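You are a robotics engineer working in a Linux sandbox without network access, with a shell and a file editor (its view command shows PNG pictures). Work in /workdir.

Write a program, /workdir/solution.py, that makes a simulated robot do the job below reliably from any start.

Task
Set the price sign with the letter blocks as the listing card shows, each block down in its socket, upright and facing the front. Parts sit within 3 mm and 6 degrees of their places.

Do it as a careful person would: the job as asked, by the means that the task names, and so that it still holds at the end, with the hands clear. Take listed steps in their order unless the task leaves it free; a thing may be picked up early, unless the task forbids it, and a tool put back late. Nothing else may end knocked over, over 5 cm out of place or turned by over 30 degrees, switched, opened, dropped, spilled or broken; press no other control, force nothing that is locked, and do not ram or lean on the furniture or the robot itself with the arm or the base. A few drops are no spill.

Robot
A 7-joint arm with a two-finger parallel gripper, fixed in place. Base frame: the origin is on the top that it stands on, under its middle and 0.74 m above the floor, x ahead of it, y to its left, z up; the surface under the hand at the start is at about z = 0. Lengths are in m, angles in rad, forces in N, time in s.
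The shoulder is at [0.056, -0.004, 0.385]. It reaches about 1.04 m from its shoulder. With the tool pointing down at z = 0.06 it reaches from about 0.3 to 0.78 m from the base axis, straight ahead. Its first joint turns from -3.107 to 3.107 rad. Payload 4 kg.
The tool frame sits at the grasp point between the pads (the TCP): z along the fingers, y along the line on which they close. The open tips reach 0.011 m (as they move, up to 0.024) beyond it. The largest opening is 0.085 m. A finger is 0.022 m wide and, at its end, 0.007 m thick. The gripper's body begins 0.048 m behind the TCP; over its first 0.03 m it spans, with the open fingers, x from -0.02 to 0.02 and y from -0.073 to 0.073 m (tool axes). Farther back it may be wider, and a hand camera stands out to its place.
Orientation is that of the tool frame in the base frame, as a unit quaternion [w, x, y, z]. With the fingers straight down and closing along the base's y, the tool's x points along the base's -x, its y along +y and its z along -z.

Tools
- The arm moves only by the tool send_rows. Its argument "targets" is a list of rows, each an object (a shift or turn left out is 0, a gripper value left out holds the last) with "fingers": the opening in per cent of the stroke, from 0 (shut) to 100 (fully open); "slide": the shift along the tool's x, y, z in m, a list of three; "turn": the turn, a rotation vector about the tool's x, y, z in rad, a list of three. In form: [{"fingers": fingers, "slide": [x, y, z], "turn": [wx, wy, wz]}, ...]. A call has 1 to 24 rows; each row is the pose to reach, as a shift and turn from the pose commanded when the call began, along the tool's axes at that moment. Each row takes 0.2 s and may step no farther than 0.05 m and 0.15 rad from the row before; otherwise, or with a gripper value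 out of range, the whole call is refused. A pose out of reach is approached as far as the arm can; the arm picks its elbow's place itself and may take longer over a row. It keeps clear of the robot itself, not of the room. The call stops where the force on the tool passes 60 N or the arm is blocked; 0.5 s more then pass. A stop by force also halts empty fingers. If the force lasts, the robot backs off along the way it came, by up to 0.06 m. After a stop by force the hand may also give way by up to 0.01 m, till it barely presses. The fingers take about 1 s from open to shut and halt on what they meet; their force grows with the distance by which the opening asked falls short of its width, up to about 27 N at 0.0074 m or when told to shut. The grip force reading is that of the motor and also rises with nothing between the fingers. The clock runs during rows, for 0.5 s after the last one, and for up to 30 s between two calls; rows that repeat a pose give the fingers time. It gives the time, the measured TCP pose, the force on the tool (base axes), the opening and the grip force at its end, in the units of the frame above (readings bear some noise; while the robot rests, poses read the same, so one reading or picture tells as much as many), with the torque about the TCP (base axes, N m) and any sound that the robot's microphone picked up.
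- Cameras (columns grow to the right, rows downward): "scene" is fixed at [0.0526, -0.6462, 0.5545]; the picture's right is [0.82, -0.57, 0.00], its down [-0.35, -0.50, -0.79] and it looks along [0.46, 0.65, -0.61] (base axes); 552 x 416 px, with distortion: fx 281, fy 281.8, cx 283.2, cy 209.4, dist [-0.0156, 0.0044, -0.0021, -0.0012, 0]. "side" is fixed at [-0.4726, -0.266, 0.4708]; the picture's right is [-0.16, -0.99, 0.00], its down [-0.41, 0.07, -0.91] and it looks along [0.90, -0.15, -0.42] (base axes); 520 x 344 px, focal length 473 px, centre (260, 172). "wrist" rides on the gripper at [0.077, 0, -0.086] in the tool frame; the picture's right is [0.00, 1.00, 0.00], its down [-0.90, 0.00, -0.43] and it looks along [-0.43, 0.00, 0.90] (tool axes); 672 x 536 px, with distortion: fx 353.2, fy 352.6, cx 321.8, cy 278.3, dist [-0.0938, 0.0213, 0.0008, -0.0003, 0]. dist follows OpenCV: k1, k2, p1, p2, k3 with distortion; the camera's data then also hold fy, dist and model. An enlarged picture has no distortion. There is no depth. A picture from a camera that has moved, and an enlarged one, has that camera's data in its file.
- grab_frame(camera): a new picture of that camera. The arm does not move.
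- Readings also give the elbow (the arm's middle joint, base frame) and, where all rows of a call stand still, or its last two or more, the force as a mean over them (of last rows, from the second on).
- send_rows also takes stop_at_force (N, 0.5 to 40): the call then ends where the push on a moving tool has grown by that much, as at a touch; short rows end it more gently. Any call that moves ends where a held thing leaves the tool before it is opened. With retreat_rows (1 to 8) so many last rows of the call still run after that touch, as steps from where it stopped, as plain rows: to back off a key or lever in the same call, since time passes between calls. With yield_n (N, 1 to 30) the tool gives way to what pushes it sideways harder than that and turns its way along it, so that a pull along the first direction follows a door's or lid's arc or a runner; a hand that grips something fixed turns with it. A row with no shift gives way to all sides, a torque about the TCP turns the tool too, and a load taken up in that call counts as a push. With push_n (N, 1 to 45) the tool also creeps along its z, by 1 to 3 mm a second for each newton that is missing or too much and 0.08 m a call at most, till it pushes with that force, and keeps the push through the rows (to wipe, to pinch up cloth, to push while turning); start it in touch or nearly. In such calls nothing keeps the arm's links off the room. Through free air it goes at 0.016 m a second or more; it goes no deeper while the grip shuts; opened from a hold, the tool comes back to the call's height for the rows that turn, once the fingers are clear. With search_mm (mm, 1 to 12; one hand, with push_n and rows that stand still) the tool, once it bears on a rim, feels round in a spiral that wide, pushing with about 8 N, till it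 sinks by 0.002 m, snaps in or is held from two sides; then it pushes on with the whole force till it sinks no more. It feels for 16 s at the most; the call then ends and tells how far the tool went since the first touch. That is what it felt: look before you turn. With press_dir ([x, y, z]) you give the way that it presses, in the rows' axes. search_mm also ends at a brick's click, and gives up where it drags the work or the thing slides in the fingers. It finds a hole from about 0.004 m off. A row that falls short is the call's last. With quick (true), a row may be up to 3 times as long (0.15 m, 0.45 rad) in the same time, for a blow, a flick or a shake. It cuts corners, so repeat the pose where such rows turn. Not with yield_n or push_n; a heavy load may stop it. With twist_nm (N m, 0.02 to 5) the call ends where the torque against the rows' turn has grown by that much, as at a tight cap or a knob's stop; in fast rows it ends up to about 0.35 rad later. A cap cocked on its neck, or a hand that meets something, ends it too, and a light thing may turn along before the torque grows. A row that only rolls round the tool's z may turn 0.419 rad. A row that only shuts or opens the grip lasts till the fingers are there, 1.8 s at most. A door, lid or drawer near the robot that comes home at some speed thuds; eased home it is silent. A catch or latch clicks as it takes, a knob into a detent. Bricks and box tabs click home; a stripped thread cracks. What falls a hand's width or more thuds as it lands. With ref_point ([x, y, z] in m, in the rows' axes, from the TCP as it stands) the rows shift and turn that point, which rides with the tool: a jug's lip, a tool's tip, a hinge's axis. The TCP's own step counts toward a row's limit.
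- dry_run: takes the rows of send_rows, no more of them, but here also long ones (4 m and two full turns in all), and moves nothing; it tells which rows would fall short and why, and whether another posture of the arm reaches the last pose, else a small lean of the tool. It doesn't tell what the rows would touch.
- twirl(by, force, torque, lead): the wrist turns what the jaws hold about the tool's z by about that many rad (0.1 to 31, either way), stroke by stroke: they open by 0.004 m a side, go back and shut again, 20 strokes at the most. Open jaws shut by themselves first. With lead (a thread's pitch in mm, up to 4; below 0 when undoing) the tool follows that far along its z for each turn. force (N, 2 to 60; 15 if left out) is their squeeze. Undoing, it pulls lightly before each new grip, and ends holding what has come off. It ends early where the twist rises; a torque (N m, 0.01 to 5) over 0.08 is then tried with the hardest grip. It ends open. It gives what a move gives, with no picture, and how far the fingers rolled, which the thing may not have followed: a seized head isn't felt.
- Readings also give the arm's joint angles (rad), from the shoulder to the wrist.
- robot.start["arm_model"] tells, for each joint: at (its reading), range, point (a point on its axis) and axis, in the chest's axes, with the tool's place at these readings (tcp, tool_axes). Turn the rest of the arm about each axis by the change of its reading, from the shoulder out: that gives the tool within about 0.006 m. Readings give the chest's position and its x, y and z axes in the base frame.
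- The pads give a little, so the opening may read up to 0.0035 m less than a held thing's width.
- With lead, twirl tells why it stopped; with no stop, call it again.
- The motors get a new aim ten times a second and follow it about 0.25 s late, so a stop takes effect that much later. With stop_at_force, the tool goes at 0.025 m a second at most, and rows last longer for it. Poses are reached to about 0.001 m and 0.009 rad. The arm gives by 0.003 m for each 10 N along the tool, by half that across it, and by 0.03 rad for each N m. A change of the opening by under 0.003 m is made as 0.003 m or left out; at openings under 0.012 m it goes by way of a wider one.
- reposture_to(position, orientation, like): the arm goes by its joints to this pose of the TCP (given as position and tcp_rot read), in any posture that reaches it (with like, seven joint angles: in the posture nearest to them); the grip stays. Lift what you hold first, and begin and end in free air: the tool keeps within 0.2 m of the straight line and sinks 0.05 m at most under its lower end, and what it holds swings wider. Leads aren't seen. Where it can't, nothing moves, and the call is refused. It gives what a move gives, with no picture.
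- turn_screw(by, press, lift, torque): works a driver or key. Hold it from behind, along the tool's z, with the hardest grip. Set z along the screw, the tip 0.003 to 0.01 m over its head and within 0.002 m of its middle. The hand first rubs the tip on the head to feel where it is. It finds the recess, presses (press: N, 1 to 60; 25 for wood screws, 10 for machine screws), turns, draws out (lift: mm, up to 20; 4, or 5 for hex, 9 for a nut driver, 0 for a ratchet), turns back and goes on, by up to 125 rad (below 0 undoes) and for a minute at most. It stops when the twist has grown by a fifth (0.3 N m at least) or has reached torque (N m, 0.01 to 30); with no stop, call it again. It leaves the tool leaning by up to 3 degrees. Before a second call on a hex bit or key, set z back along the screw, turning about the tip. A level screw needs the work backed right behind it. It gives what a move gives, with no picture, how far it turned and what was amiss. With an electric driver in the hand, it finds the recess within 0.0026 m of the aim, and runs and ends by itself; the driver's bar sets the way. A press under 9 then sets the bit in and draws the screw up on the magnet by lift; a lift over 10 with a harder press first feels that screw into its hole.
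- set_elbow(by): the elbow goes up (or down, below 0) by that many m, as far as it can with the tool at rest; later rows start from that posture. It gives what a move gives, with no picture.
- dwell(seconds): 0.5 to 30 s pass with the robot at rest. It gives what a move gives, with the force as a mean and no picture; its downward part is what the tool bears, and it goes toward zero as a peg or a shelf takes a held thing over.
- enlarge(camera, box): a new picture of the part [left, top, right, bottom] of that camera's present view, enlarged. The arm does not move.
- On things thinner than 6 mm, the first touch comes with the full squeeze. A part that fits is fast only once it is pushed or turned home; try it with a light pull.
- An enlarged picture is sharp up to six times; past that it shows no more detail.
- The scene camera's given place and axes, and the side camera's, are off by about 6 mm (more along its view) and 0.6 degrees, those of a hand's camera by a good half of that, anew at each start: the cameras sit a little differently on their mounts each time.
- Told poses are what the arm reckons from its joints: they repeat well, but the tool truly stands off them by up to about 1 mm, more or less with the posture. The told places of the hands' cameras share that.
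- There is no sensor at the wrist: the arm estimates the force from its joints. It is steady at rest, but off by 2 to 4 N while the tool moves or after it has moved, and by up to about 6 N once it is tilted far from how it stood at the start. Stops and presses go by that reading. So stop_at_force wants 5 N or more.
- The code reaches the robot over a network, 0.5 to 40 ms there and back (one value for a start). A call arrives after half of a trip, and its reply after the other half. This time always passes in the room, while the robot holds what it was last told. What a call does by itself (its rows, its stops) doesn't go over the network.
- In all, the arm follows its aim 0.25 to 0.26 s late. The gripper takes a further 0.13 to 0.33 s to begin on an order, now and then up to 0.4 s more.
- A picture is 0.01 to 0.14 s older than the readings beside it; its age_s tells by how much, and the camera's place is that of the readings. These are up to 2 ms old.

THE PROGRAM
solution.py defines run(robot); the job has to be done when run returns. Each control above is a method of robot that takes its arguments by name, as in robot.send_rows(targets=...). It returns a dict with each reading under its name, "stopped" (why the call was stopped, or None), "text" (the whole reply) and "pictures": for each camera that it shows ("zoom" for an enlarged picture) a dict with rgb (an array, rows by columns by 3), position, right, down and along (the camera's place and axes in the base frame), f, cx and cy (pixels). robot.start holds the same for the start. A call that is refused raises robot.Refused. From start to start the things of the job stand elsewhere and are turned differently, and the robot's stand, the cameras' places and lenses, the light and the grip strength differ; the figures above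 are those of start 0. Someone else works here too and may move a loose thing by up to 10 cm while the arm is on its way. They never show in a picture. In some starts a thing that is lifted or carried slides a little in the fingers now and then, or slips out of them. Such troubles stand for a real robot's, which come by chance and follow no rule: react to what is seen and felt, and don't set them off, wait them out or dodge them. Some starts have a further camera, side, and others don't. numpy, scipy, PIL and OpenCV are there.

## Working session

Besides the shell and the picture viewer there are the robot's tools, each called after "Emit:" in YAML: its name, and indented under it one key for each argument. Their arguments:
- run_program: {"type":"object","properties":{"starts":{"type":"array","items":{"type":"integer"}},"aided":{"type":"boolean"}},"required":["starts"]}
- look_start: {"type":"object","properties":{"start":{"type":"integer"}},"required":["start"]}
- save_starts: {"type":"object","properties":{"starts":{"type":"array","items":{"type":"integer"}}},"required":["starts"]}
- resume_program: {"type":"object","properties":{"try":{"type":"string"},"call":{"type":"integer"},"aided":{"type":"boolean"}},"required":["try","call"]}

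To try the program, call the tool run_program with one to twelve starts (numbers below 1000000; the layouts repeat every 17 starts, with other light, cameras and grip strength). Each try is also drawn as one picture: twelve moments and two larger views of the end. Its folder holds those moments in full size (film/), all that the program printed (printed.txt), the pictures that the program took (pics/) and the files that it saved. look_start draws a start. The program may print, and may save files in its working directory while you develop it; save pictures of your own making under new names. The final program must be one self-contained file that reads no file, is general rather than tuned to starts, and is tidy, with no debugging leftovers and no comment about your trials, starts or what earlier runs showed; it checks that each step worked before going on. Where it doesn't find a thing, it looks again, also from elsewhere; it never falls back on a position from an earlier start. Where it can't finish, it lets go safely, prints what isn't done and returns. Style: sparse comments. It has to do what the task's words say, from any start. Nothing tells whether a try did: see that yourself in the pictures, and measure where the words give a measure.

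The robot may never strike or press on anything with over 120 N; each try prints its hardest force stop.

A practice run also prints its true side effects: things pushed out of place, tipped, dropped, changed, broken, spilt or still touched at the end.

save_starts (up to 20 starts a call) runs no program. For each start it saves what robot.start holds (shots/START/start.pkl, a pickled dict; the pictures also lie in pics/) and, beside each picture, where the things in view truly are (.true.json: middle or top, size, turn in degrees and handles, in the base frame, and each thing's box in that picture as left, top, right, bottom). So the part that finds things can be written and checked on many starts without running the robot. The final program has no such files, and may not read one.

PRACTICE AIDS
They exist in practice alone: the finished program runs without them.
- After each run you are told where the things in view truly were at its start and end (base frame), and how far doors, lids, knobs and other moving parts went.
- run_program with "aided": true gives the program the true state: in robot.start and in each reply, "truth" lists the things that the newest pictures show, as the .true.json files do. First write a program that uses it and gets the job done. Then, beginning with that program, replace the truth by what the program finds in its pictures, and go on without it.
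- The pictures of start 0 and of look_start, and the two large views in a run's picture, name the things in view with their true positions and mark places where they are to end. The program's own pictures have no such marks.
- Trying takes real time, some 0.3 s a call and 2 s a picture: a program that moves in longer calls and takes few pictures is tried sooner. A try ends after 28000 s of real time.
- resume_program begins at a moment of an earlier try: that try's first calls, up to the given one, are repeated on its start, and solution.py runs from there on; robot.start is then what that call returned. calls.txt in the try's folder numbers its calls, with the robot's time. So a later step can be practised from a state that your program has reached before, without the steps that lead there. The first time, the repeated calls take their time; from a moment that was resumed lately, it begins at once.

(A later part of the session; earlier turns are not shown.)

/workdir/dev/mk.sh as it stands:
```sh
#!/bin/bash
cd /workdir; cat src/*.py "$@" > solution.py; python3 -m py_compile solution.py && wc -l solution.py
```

Emit:
run_program:
  starts: [204,205,223,207,208,209,210,211,212,213,231,215]

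```text
start 204: the program ran to its end; ended at 388 s after 270 calls; force stops 0; side effects: none; picture: runs/024_start204/film.png
truly, at the start (base frame, m): price sign base middle [0.308, -0.373, 0.022], turned -42.0 degrees; letter j block middle [0.166, -0.142, 0.027], turned -39.0 degrees; letter a block middle [0.469, -0.446, 0.027], turned -43.0 degrees; letter c block middle [0.557, -0.441, 0.027], turned -131.0 degrees; letter k block middle [0.253, -0.139, 0.027], turned -42.0 degrees; letter e block middle [0.078, -0.145, 0.027], turned -133.0 degrees; letter t block middle [0.474, -0.534, 0.027], turned -41.0 degrees; letter x block middle [0.562, -0.528, 0.027], turned -43.0 degrees; letter s block middle [0.163, -0.055, 0.027], turned -45.0 degrees; dollar sign block middle [0.168, -0.23, 0.027], turned -134.0 degrees; digit one block middle [0.603, -0.482, 0.027], turned -133.0 degrees; digit eight block middle [0.428, -0.493, 0.027], turned -43.0 degrees; listing card middle [0.515, -0.102, 0.133], turned -39.0 degrees; letter d block middle [0.51, -0.4, 0.027], turned 47.0 degrees; digit three block middle [0.515, -0.487, 0.027], turned 51.0 degrees; letter r block middle [0.211, -0.185, 0.027], turned -135.0 degrees
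truly, at the end (base frame, m): price sign base middle [0.308, -0.373, 0.022], turned -42.0 degrees; letter j block middle [0.275, -0.298, 0.051], turned -42.0 degrees; letter a block middle [0.298, -0.318, 0.051], turned -43.0 degrees; letter c block middle [0.32, -0.338, 0.051], turned -42.0 degrees; letter k block middle [0.342, -0.358, 0.051], turned -42.0 degrees; letter e block middle [0.365, -0.378, 0.051], turned -42.0 degrees; letter t block middle [0.386, -0.398, 0.051], turned -42.0 degrees; letter x block middle [0.23, -0.348, 0.029], turned -42.0 degrees; letter s block middle [0.252, -0.369, 0.029], turned -43.0 degrees; dollar sign block middle [0.296, -0.409, 0.029], turned -42.0 degrees; digit one block middle [0.319, -0.429, 0.029], turned -43.0 degrees; digit eight block middle [0.341, -0.448, 0.029], turned -42.0 degrees; letter r block middle [0.211, -0.185, 0.027], turned -135.0 degrees; letter d block middle [0.51, -0.4, 0.027], turned 47.0 degrees; digit three block middle [0.515, -0.487, 0.027], turned 51.0 degrees; letter m block middle [0.123, -0.188, 0.027], turned -45.0 degrees
Looking again: the block is not between the fingers.
Looking again: the block is no longer where it was.
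The sign is set as the card shows.

start 205: the program ran to its end; ended at 370 s after 245 calls; force stops 0; side effects: none; picture: runs/024_start205/film.png
truly, at the start (base frame, m): price sign base middle [0.484, -0.001, 0.022], turned 12.0 degrees; letter j block middle [0.235, 0.011, 0.027], turned -2.0 degrees; letter a block middle [0.653, 0.023, 0.027], turned -2.0 degrees; letter c block middle [0.715, 0.085, 0.027], turned -90.0 degrees; letter k block middle [0.303, 0.066, 0.027], turned -5.0 degrees; letter e block middle [0.167, -0.044, 0.027], turned -96.0 degrees; letter t block middle [0.715, -0.039, 0.027], turned 0.0 degrees; letter x block middle [0.777, 0.023, 0.027], turned -1.0 degrees; letter s block middle [0.18, 0.079, 0.027], turned -8.0 degrees; dollar sign block middle [0.29, -0.057, 0.027], turned -97.0 degrees; digit one block middle [0.777, 0.085, 0.027], turned -91.0 degrees; digit eight block middle [0.653, -0.039, 0.027], turned -2.0 degrees; letter m block middle [0.228, -0.051, 0.027], turned -8.0 degrees
truly, at the end (base frame, m): price sign base middle [0.484, -0.001, 0.022], turned 12.0 degrees; letter j block middle [0.404, 0.017, 0.051], turned 12.0 degrees; letter a block middle [0.433, 0.023, 0.051], turned 13.0 degrees; letter c block middle [0.463, 0.029, 0.051], turned 13.0 degrees; letter k block middle [0.492, 0.036, 0.051], turned 12.0 degrees; letter e block middle [0.521, 0.041, 0.051], turned 12.0 degrees; letter t block middle [0.551, 0.047, 0.051], turned 12.0 degrees; letter x block middle [0.418, -0.05, 0.029], turned 12.0 degrees; letter s block middle [0.447, -0.043, 0.029], turned 11.0 degrees; dollar sign block middle [0.506, -0.031, 0.029], turned 12.0 degrees; digit one block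 middle [0.535, -0.026, 0.029], turned 12.0 degrees; digit eight block middle [0.565, -0.019, 0.029], turned 12.0 degrees; letter r block middle [0.297, 0.004, 0.027], turned -98.0 degrees; letter d block middle [0.653, 0.085, 0.027], turned 88.0 degrees; digit three block middle [0.715, 0.023, 0.027], turned 92.0 degrees; second block board middle [0.715, 0.023, 0.004], turned 0.0 degrees
The sign is set as the card shows.

start 223: the program ran to its end; ended at 450 s after 297 calls; force stops 0; side effects: none; picture: runs/024_start223/film.png
truly, at the start (base frame, m): price sign base middle [0.474, -0.02, 0.022], turned -1.0 degrees; letter j block middle [0.224, 0.017, 0.027], turned 9.0 degrees; letter a block middle [0.666, 0.009, 0.027], turned 3.0 degrees; letter c block middle [0.724, 0.076, 0.027], turned -85.0 degrees; letter k block middle [0.281, 0.084, 0.027], turned 6.0 degrees; letter e block middle [0.168, -0.05, 0.027], turned -85.0 degrees; letter t block middle [0.733, -0.048, 0.027], turned 4.0 degrees; letter x block middle [0.79, 0.019, 0.027], turned 3.0 degrees; letter s block middle [0.157, 0.073, 0.027], turned 3.0 degrees; dollar sign block middle [0.291, -0.04, 0.027], turned -86.0 degrees; digit one block middle [0.785, 0.08, 0.027], turned -87.0 degrees; digit eight block middle [0.671, -0.052, 0.027], turned 3.0 degrees
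truly, at the end (base frame, m): price sign base middle [0.473, -0.021, 0.022], turned -1.0 degrees; letter j block middle [0.399, 0.015, 0.051], turned -1.0 degrees; letter a block middle [0.429, 0.014, 0.051], turned 0.0 degrees; letter c block middle [0.459, 0.014, 0.051], turned 0.0 degrees; letter k block middle [0.49, 0.013, 0.051], turned -1.0 degrees; letter e block middle [0.519, 0.012, 0.051], turned -2.0 degrees; letter t block middle [0.549, 0.012, 0.051], turned 0.0 degrees; letter x block middle [0.398, -0.054, 0.029], turned -1.0 degrees; letter s block middle [0.428, -0.054, 0.029], turned -1.0 degrees; dollar sign block middle [0.487, -0.055, 0.029], turned -1.0 degrees; digit one block middle [0.518, -0.055, 0.029], turned -1.0 degrees; digit eight block middle [0.547, -0.056, 0.029], turned -1.0 degrees; letter r block middle [0.286, 0.022, 0.027], turned -87.0 degrees; letter d block middle [0.662, 0.071, 0.027], turned 92.0 degrees; letter m block middle [0.23, -0.045, 0.027], turned 3.0 degrees; digit three block middle [0.728, 0.014, 0.027], turned 96.0 degrees
Looking again: the arm stopped on its way (stopped in row 7: the held thing left the tool; the commanded pose is now the measured one).
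Looking again: the block is not between the fingers.
Looking again: the block is no longer where it was.
The sign is set as the card shows.

start 207: the program ran to its end; ended at 389 s after 264 calls; force stops 0; side effects: none; picture: runs/024_start207/film.png
truly, at the start (base frame, m): price sign base middle [0.484, -0.02, 0.022], turned 9.0 degrees; letter j block middle [0.245, 0.023, 0.027], turned 4.0 degrees; letter a block middle [0.664, 0.02, 0.027], turned -2.0 degrees; letter c block middle [0.726, 0.081, 0.027], turned -90.0 degrees; letter k block middle [0.307, 0.085, 0.027], turned 1.0 degrees; letter e block middle [0.183, -0.039, 0.027], turned -90.0 degrees; letter t block middle [0.725, -0.043, 0.027], turned 0.0 degrees; letter x block middle [0.788, 0.019, 0.027], turned -2.0 degrees; letter s block middle [0.183, 0.085, 0.027], turned -2.0 degrees; dollar sign block middle [0.307, -0.039, 0.027], turned -91.0 degrees; digit one block middle [0.788, 0.081, 0.027], turned -92.0 degrees; digit eight block middle [0.663, -0.042, 0.027], turned -2.0 degrees; listing card middle [0.493, 0.293, 0.133], turned -9.0 degrees; letter d block middle [0.664, 0.082, 0.027], turned 88.0 degrees; digit three block middle [0.726, 0.019, 0.027], turned 92.0 degrees; letter r block middle [0.307, 0.023, 0.027], turned -92.0 degrees
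truly, at the end (base frame, m): price sign base middle [0.484, -0.02, 0.022], turned 9.0 degrees; letter j block middle [0.405, 0.001, 0.051], turned 8.0 degrees; letter a block middle [0.434, 0.006, 0.051], turned 9.0 degrees; letter c block middle [0.463, 0.011, 0.051], turned 9.0 degrees; letter k block middle [0.493, 0.016, 0.051], turned 9.0 degrees; letter e block middle [0.523, 0.022, 0.051], turned 9.0 degrees; letter t block middle [0.552, 0.026, 0.051], turned 9.0 degrees; letter x block middle [0.415, -0.065, 0.029], turned 9.0 degrees; letter s block middle [0.444, -0.06, 0.029], turned 9.0 degrees; dollar sign block middle [0.504, -0.051, 0.029], turned 8.0 degrees; digit one block middle [0.534, -0.046, 0.029], turned 9.0 degrees; digit eight block middle [0.563, -0.041, 0.029], turned 9.0 degrees; letter r block middle [0.307, 0.023, 0.027], turned -92.0 degrees; letter d block middle [0.664, 0.082, 0.027], turned 88.0 degrees; letter m block middle [0.245, -0.039, 0.027], turned -2.0 degrees; digit three block middle [0.726, 0.019, 0.027], turned 92.0 degrees
Looking again: the fingers met something.
Looking again: the block is no longer where it was.
The sign is set as the card shows.

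start 208: the program ran to its end; ended at 360 s after 243 calls; force stops 0; side effects: none; picture: runs/024_start208/film.png
truly, at the start (base frame, m): price sign base middle [0.474, -0.04, 0.022], turned 2.0 degrees; letter j block middle [0.233, 0.025, 0.027], turned 6.0 degrees; letter a block middle [0.66, 0.008, 0.027], turned 0.0 degrees; letter c block middle [0.72, 0.072, 0.027], turned -88.0 degrees; letter k block middle [0.293, 0.089, 0.027], turned 3.0 degrees; letter e block middle [0.174, -0.04, 0.027], turned -88.0 degrees; letter t block middle [0.724, -0.051, 0.027], turned 2.0 degrees; letter x block middle [0.784, 0.013, 0.027], turned 1.0 degrees; letter s block middle [0.169, 0.084, 0.027], turned 0.0 degrees; dollar sign block middle [0.298, -0.035, 0.027], turned -89.0 degrees; digit one block middle [0.782, 0.075, 0.027], turned -89.0 degrees; digit eight block middle [0.662, -0.054, 0.027], turned 0.0 degrees; letter d block middle [0.658, 0.07, 0.027], turned 90.0 degrees; digit three block middle [0.722, 0.011, 0.027], turned 94.0 degrees; second block board middle [0.722, 0.011, 0.004], turned 2.0 degrees; letter l block middle [0.786, -0.049, 0.027], turned -2.0 degrees
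truly, at the end (base frame, m): price sign base middle [0.474, -0.039, 0.022], turned 2.0 degrees; letter j block middle [0.398, -0.008, 0.051], turned 2.0 degrees; letter a block middle [0.428, -0.008, 0.051], turned 2.0 degrees; letter c block middle [0.458, -0.006, 0.051], turned 2.0 degrees; letter k block middle [0.488, -0.005, 0.051], turned 2.0 degrees; letter e block middle [0.518, -0.004, 0.051], turned 2.0 degrees; letter t block middle [0.547, -0.002, 0.051], turned 3.0 degrees; letter x block middle [0.4, -0.077, 0.029], turned 2.0 degrees; letter s block middle [0.431, -0.075, 0.029], turned 2.0 degrees; dollar sign block middle [0.491, -0.072, 0.029], turned 2.0 degrees; digit one block middle [0.52, -0.071, 0.029], turned 2.0 degrees; digit eight block middle [0.551, -0.07, 0.029], turned 2.0 degrees; letter r block middle [0.295, 0.027, 0.027], turned -89.0 degrees; letter d block middle [0.658, 0.07, 0.027], turned 90.0 degrees; letter m block middle [0.236, -0.037, 0.027], turned 0.0 degrees; digit three block middle [0.722, 0.011, 0.027], turned 94.0 degrees
The sign is set as the card shows.

start 209: the program ran to its end; ended at 482 s after 314 calls; force stops 0; side effects: none; picture: runs/024_start209/film.png
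truly, at the start (base frame, m): price sign base middle [0.473, 0.005, 0.022], turned 6.0 degrees; letter j block middle [0.234, 0.023, 0.027], turned 1.0 degrees; letter a block middle [0.662, 0.025, 0.027], turned -2.0 degrees; letter c block middle [0.725, 0.087, 0.027], turned -90.0 degrees; letter k block middle [0.299, 0.082, 0.027], turned -1.0 degrees; letter e block middle [0.17, -0.037, 0.027], turned -93.0 degrees; letter t block middle [0.724, -0.037, 0.027], turned 0.0 degrees; letter x block middle [0.786, 0.024, 0.027], turned -2.0 degrees; letter s block middle [0.175, 0.087, 0.027], turned -4.0 degrees; dollar sign block middle [0.294, -0.042, 0.027], turned -94.0 degrees; digit one block middle [0.787, 0.086, 0.027], turned -92.0 degrees; digit eight block middle [0.662, -0.037, 0.027], turned -2.0 degrees; letter r block middle [0.296, 0.02, 0.027], turned -94.0 degrees; digit three block middle [0.724, 0.025, 0.027], turned 92.0 degrees; letter l block middle [0.786, -0.038, 0.027], turned -4.0 degrees; letter d block middle [0.663, 0.087, 0.027], turned 88.0 degrees
truly, at the end (base frame, m): price sign base middle [0.473, 0.005, 0.022], turned 5.0 degrees; letter j block middle [0.396, 0.032, 0.051], turned 5.0 degrees; letter a block middle [0.426, 0.035, 0.051], turned 6.0 degrees; letter c block middle [0.455, 0.037, 0.051], turned 5.0 degrees; letter k block middle [0.485, 0.041, 0.051], turned 5.0 degrees; letter e block middle [0.515, 0.044, 0.051], turned 6.0 degrees; letter t block middle [0.545, 0.047, 0.051], turned 5.0 degrees; letter x block middle [0.402, -0.036, 0.029], turned 5.0 degrees; letter s block middle [0.432, -0.033, 0.029], turned 6.0 degrees; dollar sign block middle [0.491, -0.028, 0.029], turned 5.0 degrees; digit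 one block middle [0.522, -0.025, 0.029], turned 5.0 degrees; digit eight block middle [0.551, -0.022, 0.029], turned 6.0 degrees; letter r block middle [0.296, 0.02, 0.027], turned -94.0 degrees; letter d block middle [0.663, 0.087, 0.027], turned 88.0 degrees; letter m block middle [0.232, -0.039, 0.027], turned -5.0 degrees; digit three block middle [0.724, 0.025, 0.027], turned 92.0 degrees
Looking again: the arm stopped on its way (stopped in row 17: the held thing left the tool; the commanded pose is now the measured one).
Looking again: the fingers met something.
Looking again: the block is no longer where it was.
Looking again: the block is no longer where it was.
The sign is set as the card shows.

start 210: the program ran to its end; ended at 439 s after 284 calls; force stops 0; side effects: none; picture: runs/024_start210/film.png
truly, at the start (base frame, m): price sign base middle [0.48, 0.022, 0.022], turned 0.0 degrees; letter j block middle [0.241, 0.031, 0.027], turned 5.0 degrees; letter a block middle [0.662, 0.004, 0.027], turned 4.0 degrees; letter c block middle [0.718, 0.072, 0.027], turned -84.0 degrees; letter k block middle [0.302, 0.094, 0.027], turned 2.0 degrees; letter e block middle [0.18, -0.032, 0.027], turned -90.0 degrees; letter t block middle [0.73, -0.051, 0.027], turned 6.0 degrees; letter x block middle [0.786, 0.016, 0.027], turned 4.0 degrees; letter s block middle [0.178, 0.092, 0.027], turned -1.0 degrees; dollar sign block middle [0.304, -0.03, 0.027], turned -90.0 degrees; digit one block middle [0.78, 0.078, 0.027], turned -86.0 degrees; digit eight block middle [0.668, -0.057, 0.027], turned 4.0 degrees; letter d block middle [0.656, 0.066, 0.027], turned 94.0 degrees; digit three block middle [0.724, 0.01, 0.027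], turned 98.0 degrees; listing card middle [0.47, 0.297, 0.133], turned 1.0 degrees; second block board middle [0.724, 0.01, 0.004], turned 6.0 degrees
truly, at the end (base frame, m): price sign base middle [0.478, 0.029, 0.022], turned 5.0 degrees; letter j block middle [0.401, 0.057, 0.051], turned 4.0 degrees; letter a block middle [0.431, 0.06, 0.051], turned 4.0 degrees; letter c block middle [0.461, 0.062, 0.051], turned 7.0 degrees; letter k block middle [0.491, 0.064, 0.051], turned 5.0 degrees; letter e block middle [0.521, 0.067, 0.051], turned 4.0 degrees; letter t block middle [0.55, 0.069, 0.051], turned 4.0 degrees; letter x block middle [0.406, -0.01, 0.029], turned 5.0 degrees; letter s block middle [0.436, -0.008, 0.029], turned 5.0 degrees; dollar sign block middle [0.496, -0.003, 0.029], turned 4.0 degrees; digit one block middle [0.526, -0.001, 0.029], turned 5.0 degrees; digit eight block middle [0.556, 0.002, 0.029], turned 4.0 degrees; letter r block middle [0.303, 0.032, 0.027], turned -91.0 degrees; letter d block middle [0.656, 0.066, 0.027], turned 94.0 degrees; letter m block middle [0.242, -0.031, 0.027], turned -1.0 degrees; digit three block middle [0.724, 0.01, 0.027], turned 98.0 degrees
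Looking again: the arm stopped on its way (stopped in row 7: the held thing left the tool; the commanded pose is now the measured one).
The sign is set as the card shows.

start 211: the program ran to its end; ended at 367 s after 244 calls; force stops 0; side effects: none; picture: runs/024_start211/film.png
truly, at the start (base frame, m): price sign base middle [0.472, -0.011, 0.022], turned -9.0 degrees; letter j block middle [0.231, 0.007, 0.027], turned 8.0 degrees; letter a block middle [0.668, 0.021, 0.027], turned 1.0 degrees; letter c block middle [0.726, 0.086, 0.027], turned -87.0 degrees; letter k block middle [0.288, 0.074, 0.027], turned 6.0 degrees; letter e block middle [0.174, -0.06, 0.027], turned -86.0 degrees; letter t block middle [0.733, -0.038, 0.027], turned 3.0 degrees; letter x block middle [0.792, 0.028, 0.027], turned 2.0 degrees; letter s block middle [0.165, 0.064, 0.027], turned 3.0 degrees; dollar sign block middle [0.298, -0.05, 0.027], turned -87.0 degrees; digit one block middle [0.788, 0.089, 0.027], turned -88.0 degrees; digit eight block middle [0.671, -0.041, 0.027], turned 1.0 degrees; listing card middle [0.595, 0.304, 0.133], turned 1.0 degrees; digit five block middle [0.226, 0.069, 0.027], turned 2.0 degrees; letter r block middle [0.293, 0.012, 0.027], turned -87.0 degrees; first block board middle [0.231, 0.007, 0.004], turned 4.0 degrees
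truly, at the end (base frame, m): price sign base middle [0.472, -0.011, 0.022], turned -9.0 degrees; letter j block middle [0.403, 0.034, 0.051], turned -9.0 degrees; letter a block middle [0.433, 0.03, 0.051], turned -8.0 degrees; letter c block middle [0.462, 0.025, 0.051], turned -8.0 degrees; letter k block middle [0.492, 0.021, 0.051], turned -9.0 degrees; letter e block middle [0.522, 0.016, 0.051], turned -9.0 degrees; letter t block middle [0.551, 0.012, 0.051], turned -9.0 degrees; letter x block middle [0.393, -0.033, 0.029], turned -9.0 degrees; letter s block middle [0.423, -0.037, 0.029], turned -9.0 degrees; dollar sign block middle [0.481, -0.047, 0.029], turned -9.0 degrees; digit one block middle [0.512, -0.051, 0.029], turned -9.0 degrees; digit eight block middle [0.541, -0.056, 0.029], turned -9.0 degrees; letter r block middle [0.293, 0.012, 0.027], turned -87.0 degrees; letter m block middle [0.236, -0.055, 0.027], turned 2.0 degrees; letter d block middle [0.664, 0.083, 0.027], turned 91.0 degrees; first block board middle [0.231, 0.007, 0.004], turned 4.0 degrees
The sign is set as the card shows.

start 212: the program ran to its end; ended at 469 s after 294 calls; force stops 0; side effects: none; picture: runs/024_start212/film.png
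truly, at the start (base frame, m): price sign base middle [0.478, -0.032, 0.022], turned -14.0 degrees; letter j block middle [0.237, 0.012, 0.027], turned -1.0 degrees; letter a block middle [0.655, 0.001, 0.027], turned -5.0 degrees; letter c block middle [0.72, 0.06, 0.027], turned -93.0 degrees; letter k block middle [0.304, 0.068, 0.027], turned -4.0 degrees; letter e block middle [0.169, -0.043, 0.027], turned -96.0 degrees; letter t block middle [0.713, -0.064, 0.027], turned -3.0 degrees; letter x block middle [0.778, -0.006, 0.027], turned -5.0 degrees; letter s block middle [0.181, 0.08, 0.027], turned -7.0 degrees; dollar sign block middle [0.293, -0.055, 0.027], turned -96.0 degrees; digit one block middle [0.782, 0.056, 0.027], turned -95.0 degrees; digit eight block middle [0.651, -0.06, 0.027], turned -5.0 degrees; letter d block middle [0.658, 0.063, 0.027], turned 85.0 degrees; listing card middle [0.471, 0.288, 0.133], turned -1.0 degrees; digit three block middle [0.717, -0.002, 0.027], turned 89.0 degrees; second block board middle [0.717, -0.002, 0.004], turned -3.0 degrees
truly, at the end (base frame, m): price sign base middle [0.477, -0.033, 0.022], turned -13.0 degrees; letter j block middle [0.412, 0.017, 0.051], turned -13.0 degrees; letter a block middle [0.441, 0.01, 0.051], turned -13.0 degrees; letter c block middle [0.471, 0.004, 0.051], turned -13.0 degrees; letter k block middle [0.499, -0.003, 0.051], turned -12.0 degrees; letter e block middle [0.529, -0.009, 0.051], turned -13.0 degrees; letter t block middle [0.558, -0.016, 0.051], turned -13.0 degrees; letter x block middle [0.396, -0.049, 0.029], turned -13.0 degrees; letter s block middle [0.426, -0.055, 0.029], turned -13.0 degrees; dollar sign block middle [0.485, -0.069, 0.029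], turned -13.0 degrees; digit one block middle [0.513, -0.076, 0.029], turned -12.0 degrees; digit eight block middle [0.542, -0.083, 0.029], turned -13.0 degrees; letter r block middle [0.299, 0.007, 0.027], turned -97.0 degrees; letter d block middle [0.658, 0.063, 0.027], turned 85.0 degrees; letter m block middle [0.231, -0.049, 0.027], turned -7.0 degrees; digit three block middle [0.717, -0.002, 0.027], turned 89.0 degrees
Looking again: the fingers met something.
Looking again: the block is no longer where it was.
The sign is set as the card shows.

start 213: the program ran to its end; ended at 535 s after 334 calls; force stops 0; side effects: none; picture: runs/024_start213/film.png
truly, at the start (base frame, m): price sign base middle [0.491, -0.041, 0.022], turned -3.0 degrees; letter j block middle [0.231, 0.014, 0.027], turned 4.0 degrees; letter a block middle [0.663, 0.012, 0.027], turned -5.0 degrees; letter c block middle [0.729, 0.07, 0.027], turned -93.0 degrees; letter k block middle [0.293, 0.076, 0.027], turned 1.0 degrees; letter e block middle [0.169, -0.048, 0.027], turned -90.0 degrees; letter t block middle [0.721, -0.054, 0.027], turned -3.0 degrees; letter x block middle [0.787, 0.004, 0.027], turned -5.0 degrees; letter s block middle [0.169, 0.076, 0.027], turned -2.0 degrees; dollar sign block middle [0.293, -0.048, 0.027], turned -91.0 degrees; digit one block middle [0.791, 0.066, 0.027], turned -95.0 degrees; digit eight block middle [0.659, -0.05, 0.027], turned -5.0 degrees; listing card middle [0.556, 0.335, 0.133], turned 0.0 degrees; digit five block middle [0.231, 0.076, 0.027], turned -3.0 degrees; letter r block middle [0.293, 0.014, 0.027], turned -91.0 degrees; letter d block middle [0.667, 0.074, 0.027], turned 85.0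 degrees
truly, at the end (base frame, m): price sign base middle [0.491, -0.04, 0.022], turned -3.0 degrees; letter j block middle [0.418, -0.003, 0.051], turned -4.0 degrees; letter a block middle [0.448, -0.004, 0.051], turned -3.0 degrees; letter c block middle [0.478, -0.005, 0.051], turned -4.0 degrees; letter k block middle [0.508, -0.007, 0.051], turned -3.0 degrees; letter e block middle [0.538, -0.009, 0.051], turned -3.0 degrees; letter t block middle [0.568, -0.011, 0.051], turned -3.0 degrees; letter x block middle [0.414, -0.07, 0.029], turned -3.0 degrees; letter s block middle [0.444, -0.072, 0.029], turned -3.0 degrees; dollar sign block middle [0.504, -0.075, 0.029], turned -4.0 degrees; digit one block middle [0.534, -0.077, 0.029], turned -3.0 degrees; digit eight block middle [0.564, -0.079, 0.029], turned -3.0 degrees; letter r block middle [0.293, 0.014, 0.027], turned -91.0 degrees; letter d block middle [0.667, 0.074, 0.027], turned 85.0 degrees; digit three block middle [0.725, 0.008, 0.027], turned 89.0 degrees; letter m block middle [0.231, -0.048, 0.027], turned -2.0 degrees
Looking again: the arm stopped on its way (stopped in row 16: the held thing left the tool; the commanded pose is now the measured one).
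The sign is set as the card shows.

start 231: the program ran to its end; ended at 372 s after 249 calls; force stops 0; side effects: none; picture: runs/024_start231/film.png
truly, at the start (base frame, m): price sign base middle [0.466, -0.008, 0.022], turned 3.0 degrees; letter j block middle [0.23, 0.015, 0.027], turned -1.0 degrees; letter a block middle [0.663, 0.008, 0.027], turned 0.0 degrees; letter c block middle [0.723, 0.072, 0.027], turned -88.0 degrees; letter k block middle [0.297, 0.071, 0.027], turned -4.0 degrees; letter e block middle [0.163, -0.042, 0.027], turned -95.0 degrees; letter t block middle [0.726, -0.052, 0.027], turned 1.0 degrees; letter x block middle [0.786, 0.011, 0.027], turned 0.0 degrees; letter s block middle [0.173, 0.082, 0.027], turned -7.0 degrees; dollar sign block middle [0.287, -0.052, 0.027], turned -96.0 degrees; digit one block middle [0.785, 0.073, 0.027], turned -90.0 degrees; digit eight block middle [0.664, -0.054, 0.027], turned 0.0 degrees; letter r block middle [0.292, 0.009, 0.027], turned -96.0 degrees; letter m block middle [0.225, -0.047, 0.027], turned -7.0 degrees
truly, at the end (base frame, m): price sign base middle [0.466, -0.008, 0.022], turned 3.0 degrees; letter j block middle [0.39, 0.023, 0.051], turned 2.0 degrees; letter a block middle [0.42, 0.023, 0.051], turned 3.0 degrees; letter c block middle [0.449, 0.025, 0.051], turned 4.0 degrees; letter k block middle [0.479, 0.026, 0.051], turned 2.0 degrees; letter e block middle [0.509, 0.027, 0.051], turned 2.0 degrees; letter t block middle [0.539, 0.029, 0.051], turned 2.0 degrees; letter x block middle [0.393, -0.046, 0.029], turned 2.0 degrees; letter s block middle [0.423, -0.044, 0.029], turned 2.0 degrees; dollar sign block middle [0.483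, -0.042, 0.029], turned 3.0 degrees; digit one block middle [0.513, -0.04, 0.029], turned 3.0 degrees; digit eight block middle [0.543, -0.039, 0.029], turned 3.0 degrees; letter r block middle [0.292, 0.009, 0.027], turned -96.0 degrees; letter d block middle [0.661, 0.07, 0.027], turned 89.0 degrees; letter m block middle [0.225, -0.047, 0.027], turned -7.0 degrees; digit three block middle [0.725, 0.01, 0.027], turned 93.0 degrees
The sign is set as the card shows.

start 215: the program ran to its end; ended at 1271 s after 690 calls; force stops 0; side effects: none; picture: runs/024_start215/film.png
truly, at the start (base frame, m): price sign base middle [0.483, -0.036, 0.022], turned -6.0 degrees; letter j block middle [0.239, 0.018, 0.027], turned 5.0 degrees; letter a block middle [0.653, 0.018, 0.027], turned 3.0 degrees; letter c block middle [0.71, 0.085, 0.027], turned -85.0 degrees; letter k block middle [0.299, 0.081, 0.027], turned 3.0 degrees; letter e block middle [0.178, -0.046, 0.027], turned -89.0 degrees; letter t block middle [0.72, -0.039, 0.027], turned 5.0 degrees; letter x block middle [0.777, 0.028, 0.027], turned 3.0 degrees; letter s block middle [0.175, 0.078, 0.027], turned -1.0 degrees; dollar sign block middle [0.302, -0.043, 0.027], turned -90.0 degrees; digit one block middle [0.772, 0.09, 0.027], turned -87.0 degrees; digit eight block middle [0.658, -0.044, 0.027], turned 3.0 degrees; listing card middle [0.511, 0.316, 0.133], turned 3.0 degrees; digit five block middle [0.237, 0.08, 0.027], turned -1.0 degrees
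truly, at the end (base frame, m): price sign base middle [0.483, -0.036, 0.022], turned -6.0 degrees; letter j block middle [0.412, 0.005, 0.051], turned -6.0 degrees; letter a block middle [0.442, 0.002, 0.051], turned -6.0 degrees; letter c block middle [0.472, -0.001, 0.051], turned -6.0 degrees; letter k block middle [0.299, 0.081, 0.027], turned 3.0 degrees; letter e block middle [0.531, -0.008, 0.051], turned -6.0 degrees; letter t block middle [0.561, -0.011, 0.051], turned -6.0 degrees; letter x block middle [0.405, -0.062, 0.029], turned -6.0 degrees; letter s block middle [0.434, -0.066, 0.029], turned -6.0 degrees; dollar sign block middle [0.494, -0.072, 0.029], turned -6.0 degrees; digit one block middle [0.524, -0.075, 0.029], turned -6.0 degrees; digit eight block middle [0.554, -0.078, 0.029], turned -6.0 degrees; letter r block middle [0.301, 0.019, 0.027], turned -90.0 degrees; letter d block middle [0.648, 0.08, 0.027], turned 93.0 degrees; letter m block middle [0.24, -0.044, 0.027], turned -1.0 degrees; digit three block middle [0.715, 0.023, 0.027], turned 97.0 degrees
Looking again: no grasp for the block.
Looking again: no grasp for the block.
Looking again: no grasp for the block.
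Looking again: the block is not between the fingers.
Looking again: no grasp for the block.
Looking again: the block is no longer where it was.
Looking again: no grasp for the block.
Looking again: no grasp for the block.
Looking again: no grasp for the block.
Looking again: no grasp for the block.
Looking again: no grasp for the block.
Looking again: no grasp for the block.
Looking again: no grasp for the block.
Looking again: no grasp for the block.
Looking again: no grasp for the block.
Looking again: no grasp for the block.
Looking again: no grasp for the block.
Looking again: no grasp for the block.
Looking again: no grasp for the block.
Looking again: no grasp for the block.
Looking again: no grasp for the block.
Looking again: no grasp for the block.
Looking again: no grasp for the block.
Looking again: no grasp for the block.
Looking again: no grasp for the block.
Looking again: no grasp for the block.
Looking again: no grasp for the block.
Looking again: no grasp for the block.
Looking again: no grasp for the block.
Not done: back row, place 4.
Not done: a spare block is not back.
```

View /workdir/runs/024_start215/film.png

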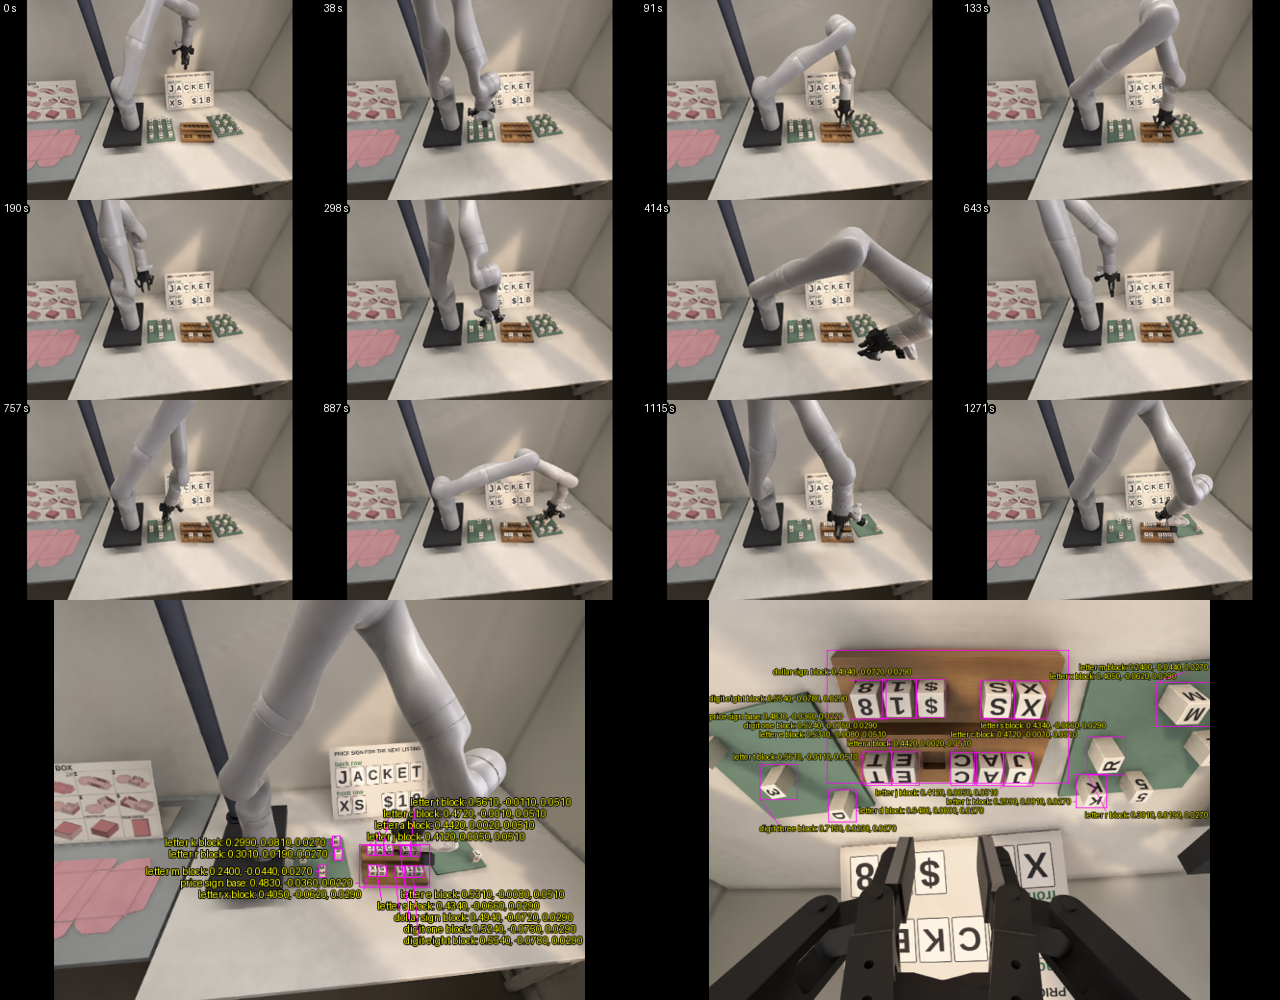

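```bash
cd /workdir; cp solution.py /tmp/solution_024.py; dev/mk.sh dev/tail.py
```

```text
2056 solution.py
```

Emit:
run_program:
  starts: [215,210]
  aided: true

```text
start 215: the program ran to its end; ended at 364 s after 245 calls; force stops 0; side effects: none; picture: runs/025_start215/film.png
truly, at the start (base frame, m): price sign base middle [0.483, -0.036, 0.022], turned -6.0 degrees; letter j block middle [0.239, 0.018, 0.027], turned 5.0 degrees; letter a block middle [0.653, 0.018, 0.027], turned 3.0 degrees; letter c block middle [0.71, 0.085, 0.027], turned -85.0 degrees; letter k block middle [0.299, 0.081, 0.027], turned 3.0 degrees; letter e block middle [0.178, -0.046, 0.027], turned -89.0 degrees; letter t block middle [0.72, -0.039, 0.027], turned 5.0 degrees; letter x block middle [0.777, 0.028, 0.027], turned 3.0 degrees; letter s block middle [0.175, 0.078, 0.027], turned -1.0 degrees; dollar sign block middle [0.302, -0.043, 0.027], turned -90.0 degrees; digit one block middle [0.772, 0.09, 0.027], turned -87.0 degrees; digit eight block middle [0.658, -0.044, 0.027], turned 3.0 degrees; listing card middle [0.511, 0.316, 0.133], turned 3.0 degrees; digit five block middle [0.237, 0.08, 0.027], turned -1.0 degrees
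truly, at the end (base frame, m): price sign base middle [0.483, -0.036, 0.022], turned -6.0 degrees; letter j block middle [0.412, 0.005, 0.051], turned -6.0 degrees; letter a block middle [0.442, 0.002, 0.051], turned -6.0 degrees; letter c block middle [0.471, -0.001, 0.051], turned -4.0 degrees; letter k block middle [0.502, -0.004, 0.051], turned -5.0 degrees; letter e block middle [0.531, -0.007, 0.051], turned -6.0 degrees; letter t block middle [0.561, -0.01, 0.051], turned -6.0 degrees; letter x block middle [0.405, -0.063, 0.029], turned -6.0 degrees; letter s block middle [0.435, -0.066, 0.029], turned -6.0 degrees; dollar sign block middle [0.494, -0.072, 0.029], turned -6.0 degrees; digit one block middle [0.524, -0.075, 0.029], turned -6.0 degrees; digit eight block middle [0.554, -0.077, 0.029], turned -6.0 degrees; letter r block middle [0.301, 0.019, 0.027], turned -90.0 degrees; letter d block middle [0.648, 0.08, 0.027], turned 93.0 degrees; letter m block middle [0.24, -0.044, 0.027], turned -1.0 degrees; digit three block middle [0.715, 0.023, 0.027], turned 97.0 degrees
The sign is set as the card shows.

start 210: the program ran to its end; ended at 362 s after 246 calls; force stops 0; side effects: none; picture: runs/025_start210/film.png
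truly, at the start (base frame, m): price sign base middle [0.48, 0.022, 0.022], turned 0.0 degrees; letter j block middle [0.241, 0.031, 0.027], turned 5.0 degrees; letter a block middle [0.662, 0.004, 0.027], turned 4.0 degrees; letter c block middle [0.718, 0.072, 0.027], turned -84.0 degrees; letter k block middle [0.302, 0.094, 0.027], turned 2.0 degrees; letter e block middle [0.18, -0.032, 0.027], turned -90.0 degrees; letter t block middle [0.73, -0.051, 0.027], turned 6.0 degrees; letter x block middle [0.786, 0.016, 0.027], turned 4.0 degrees; letter s block middle [0.178, 0.092, 0.027], turned -1.0 degrees; dollar sign block middle [0.304, -0.03, 0.027], turned -90.0 degrees; digit one block middle [0.78, 0.078, 0.027], turned -86.0 degrees; digit eight block middle [0.668, -0.057, 0.027], turned 4.0 degrees; letter d block middle [0.656, 0.066, 0.027], turned 94.0 degrees; digit three block middle [0.724, 0.01, 0.027], turned 98.0 degrees; listing card middle [0.47, 0.297, 0.133], turned 1.0 degrees; second block board middle [0.724, 0.01, 0.004], turned 6.0 degrees
truly, at the end (base frame, m): price sign base middle [0.48, 0.022, 0.022], turned 0.0 degrees; letter j block middle [0.406, 0.055, 0.051], turned 0.0 degrees; letter a block middle [0.435, 0.056, 0.051], turned 0.0 degrees; letter c block middle [0.465, 0.056, 0.051], turned 2.0 degrees; letter k block middle [0.496, 0.055, 0.051], turned 0.0 degrees; letter e block middle [0.525, 0.056, 0.051], turned 0.0 degrees; letter t block middle [0.555, 0.056, 0.051], turned 0.0 degrees; letter x block middle [0.405, -0.013, 0.029], turned 0.0 degrees; letter s block middle [0.436, -0.012, 0.029], turned 0.0 degrees; dollar sign block middle [0.495, -0.012, 0.029], turned 1.0 degrees; digit one block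 middle [0.526, -0.012, 0.029], turned 1.0 degrees; digit eight block middle [0.556, -0.012, 0.029], turned 1.0 degrees; letter r block middle [0.303, 0.032, 0.027], turned -91.0 degrees; letter d block middle [0.656, 0.066, 0.027], turned 94.0 degrees; letter m block middle [0.242, -0.031, 0.027], turned -1.0 degrees; digit three block middle [0.724, 0.01, 0.027], turned 98.0 degrees
The sign is set as the card shows.
```

```bash
cd /workdir; ls runs/024_start215; head -70 runs/024_start215/calls.txt | awk '{printf "%s:%s:%s  ", $1,$2,$4}'; echo; ls runs/024_start215/pics | grep png | head -30 | tr '\n' ' '; cat runs/024_start215/pics/$(ls runs/024_start215/pics | grep zoom.json | head -1); cat runs/024_start215/printed.txt | head -5; head -12 runs/025_start215/log.txt | cut -c1-250
```

```text
calls.txt
film
film.png
pics
printed.txt
solution.py
1:1.2:send_rows  2:1.3:grab_frame  3:3.9:send_rows  4:11.7:reposture_to  5:11.8:grab_frame  6:12.2:dry_run  7:15.7:send_rows  8:15.7:enlarge  9:15.9:dry_run  10:19.6:send_rows  11:19.6:enlarge  12:19.9:dry_run  13:24.0:send_rows  14:24.0:enlarge  15:24.2:dry_run  16:26.3:send_rows  17:26.3:grab_frame  18:26.4:enlarge  19:26.5:dry_run  20:28.8:send_rows  21:28.8:grab_frame  22:28.9:dry_run  23:31.6:send_rows  24:31.6:enlarge  25:33.2:dry_run  26:36.4:send_rows  27:36.4:enlarge  28:37.6:dry_run  29:41.4:send_rows  30:41.4:enlarge  31:43.2:dry_run  32:46.7:send_rows  33:46.8:enlarge  34:50.9:dry_run  35:54.4:send_rows  36:54.4:enlarge  37:59.3:dry_run  38:62.2:send_rows  39:62.2:enlarge  40:67.6:dry_run  41:72.1:send_rows  42:74.4:send_rows  43:74.4:enlarge  44:76.4:send_rows  45:78.7:send_rows  46:78.7:enlarge  47:80.2:send_rows  48:82.1:send_rows  49:86.3:send_rows  50:86.3:enlarge  51:88.7:send_rows  52:88.7:enlarge  53:90.1:send_rows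  54:91.4:send_rows  55:93.6:send_rows  56:94.7:send_rows  57:96.4:send_rows  58:96.4:enlarge  59:100.7:dry_run  60:104.6:send_rows  61:104.6:enlarge  62:107.0:send_rows  63:109.1:send_rows  64:109.1:enlarge  65:110.4:send_rows  66:112.3:send_rows  67:115.9:send_rows  68:115.9:enlarge  69:119.1:send_rows  70:119.1:enlarge  
000_scene.png 000_side.png 000_wrist.png 002_scene.png 006_wrist.png 009_zoom.png 013_zoom.png 016_zoom.png 020_wrist.png 021_zoom.png 024_wrist.png 028_zoom.png 031_zoom.png 035_zoom.png 039_zoom.png 043_zoom.png 047_zoom.png 053_zoom.png 056_zoom.png 062_zoom.png 064_zoom.png 072_zoom.png 076_zoom.png 079_zoom.png 084_zoom.png 087_zoom.png 095_zoom.png 099_zoom.png 103_zoom.png 107_zoom.png {"position": [0.4844, 0.0065, 0.2716], "right": [0.9945, -0.1046, 0.0029], "down": [-0.0957, -0.8973, 0.4311], "along": [-0.0425, -0.429, -0.9023], "f": 479.8, "cx": 336.1, "cy": 428.9, "age_s": 0.093}Looking again: no grasp for the block.
Looking again: no grasp for the block.
Looking again: no grasp for the block.
Looking again: the block is not between the fingers.
Looking again: no grasp for the block.
  24.3 #14 find_sign -> ([483.0, -36.4, -0.0], np.float64(-6.0), [2.3, -0.0, -6.0])
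  31.9 #24 observe [240.2, 15.7, 48.0] gone [] new J(239,18,27)1.00 ?~(177,16,27)0.67 ?~(241,-45,27)0.70 E(178,-46,27)1.00 ?~(301,19,27)0.68 ?~(238,79,27)0.86 $~(302,-43,27)1.00 S~(176,78,27)1.00 K(300,81,27)1.00
  41.6 #30 observe [713.6, 20.7, 48.0] gone [] new ?~(715,23,27)0.76 X~(777,28,27)1.00 A(653,18,27)1.00 8~(658,-44,27)1.00 C(710,85,27)1.00 T(720,-39,27)1.00 1(772,89,27)0.99 ?~(649,80,27)0.68 ?~(782,-34,27)0.55
  46.8 #33 note_spares -> [('a', [177.0, 16.0]), ('b', [240.0, -44.0]), ('c', [301.0, 19.0]), ('d', [238.0, 80.0]), ('e', [715.0, 23.0]), ('f', [649.0, 79.0]), ('g', [782.0, -34.0])]
  54.0 #36 examine $ $ [302.7, -41.8, 27.0] -> $ True 0.99 True
  54.0 #36 note_spares -> [('a', [177.0, 16.0]), ('b', [240.0, -43.0]), ('c', [301.0, 20.0]), ('d', [238.0, 80.0]), ('e', [715.0, 23.0]), ('f', [649.0, 79.0]), ('g', [782.0, -34.0])]
  61.4 #39 examine 8 8 [658.3, -43.7, 27.0] -> 8 True 0.99 True
  61.4 #39 note_spares -> [('a', [177.0, 16.0]), ('b', [240.0, -43.0]), ('c', [301.0, 20.0]), ('d', [238.0, 80.0]), ('e', [715.0, 23.0]), ('f', [649.0, 79.0]), ('g', [782.0, -34.0])]
  61.4 #40 pick E to [531, -7, 51] up c1.65 tilt 30>30 roll 10>66 w24
  77.0 #46   pre [3.4, 0.6, 29.0] true [4.6, 0.7, 28.6] up [-500.3, 0.2, -865.9]
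  84.4 #50   hold d [-0.4, 0.4, -0.2] rot [0.5, 0.0, 7.5]  ('err', [-1.5, 0.3, 0.9], 0, 'true', [4.5, 0.1, 27.9])
  86.8 #52   hold d [0.1, -0.1, 0.3] rot [1.0, 0.0, -1.0]  ('err', [-0.9, -0.6, 0.8], 0, 'true', [4.0, 0.9, 28.3])
```

Emit:
save_starts:
  starts: [215,210]

```text
shots/215: start.pkl, pics/000_scene.true.json, pics/000_wrist.true.json, pics/000_side.true.json
shots/210: start.pkl, pics/000_scene.true.json, pics/000_wrist.true.json, pics/000_side.true.json
```

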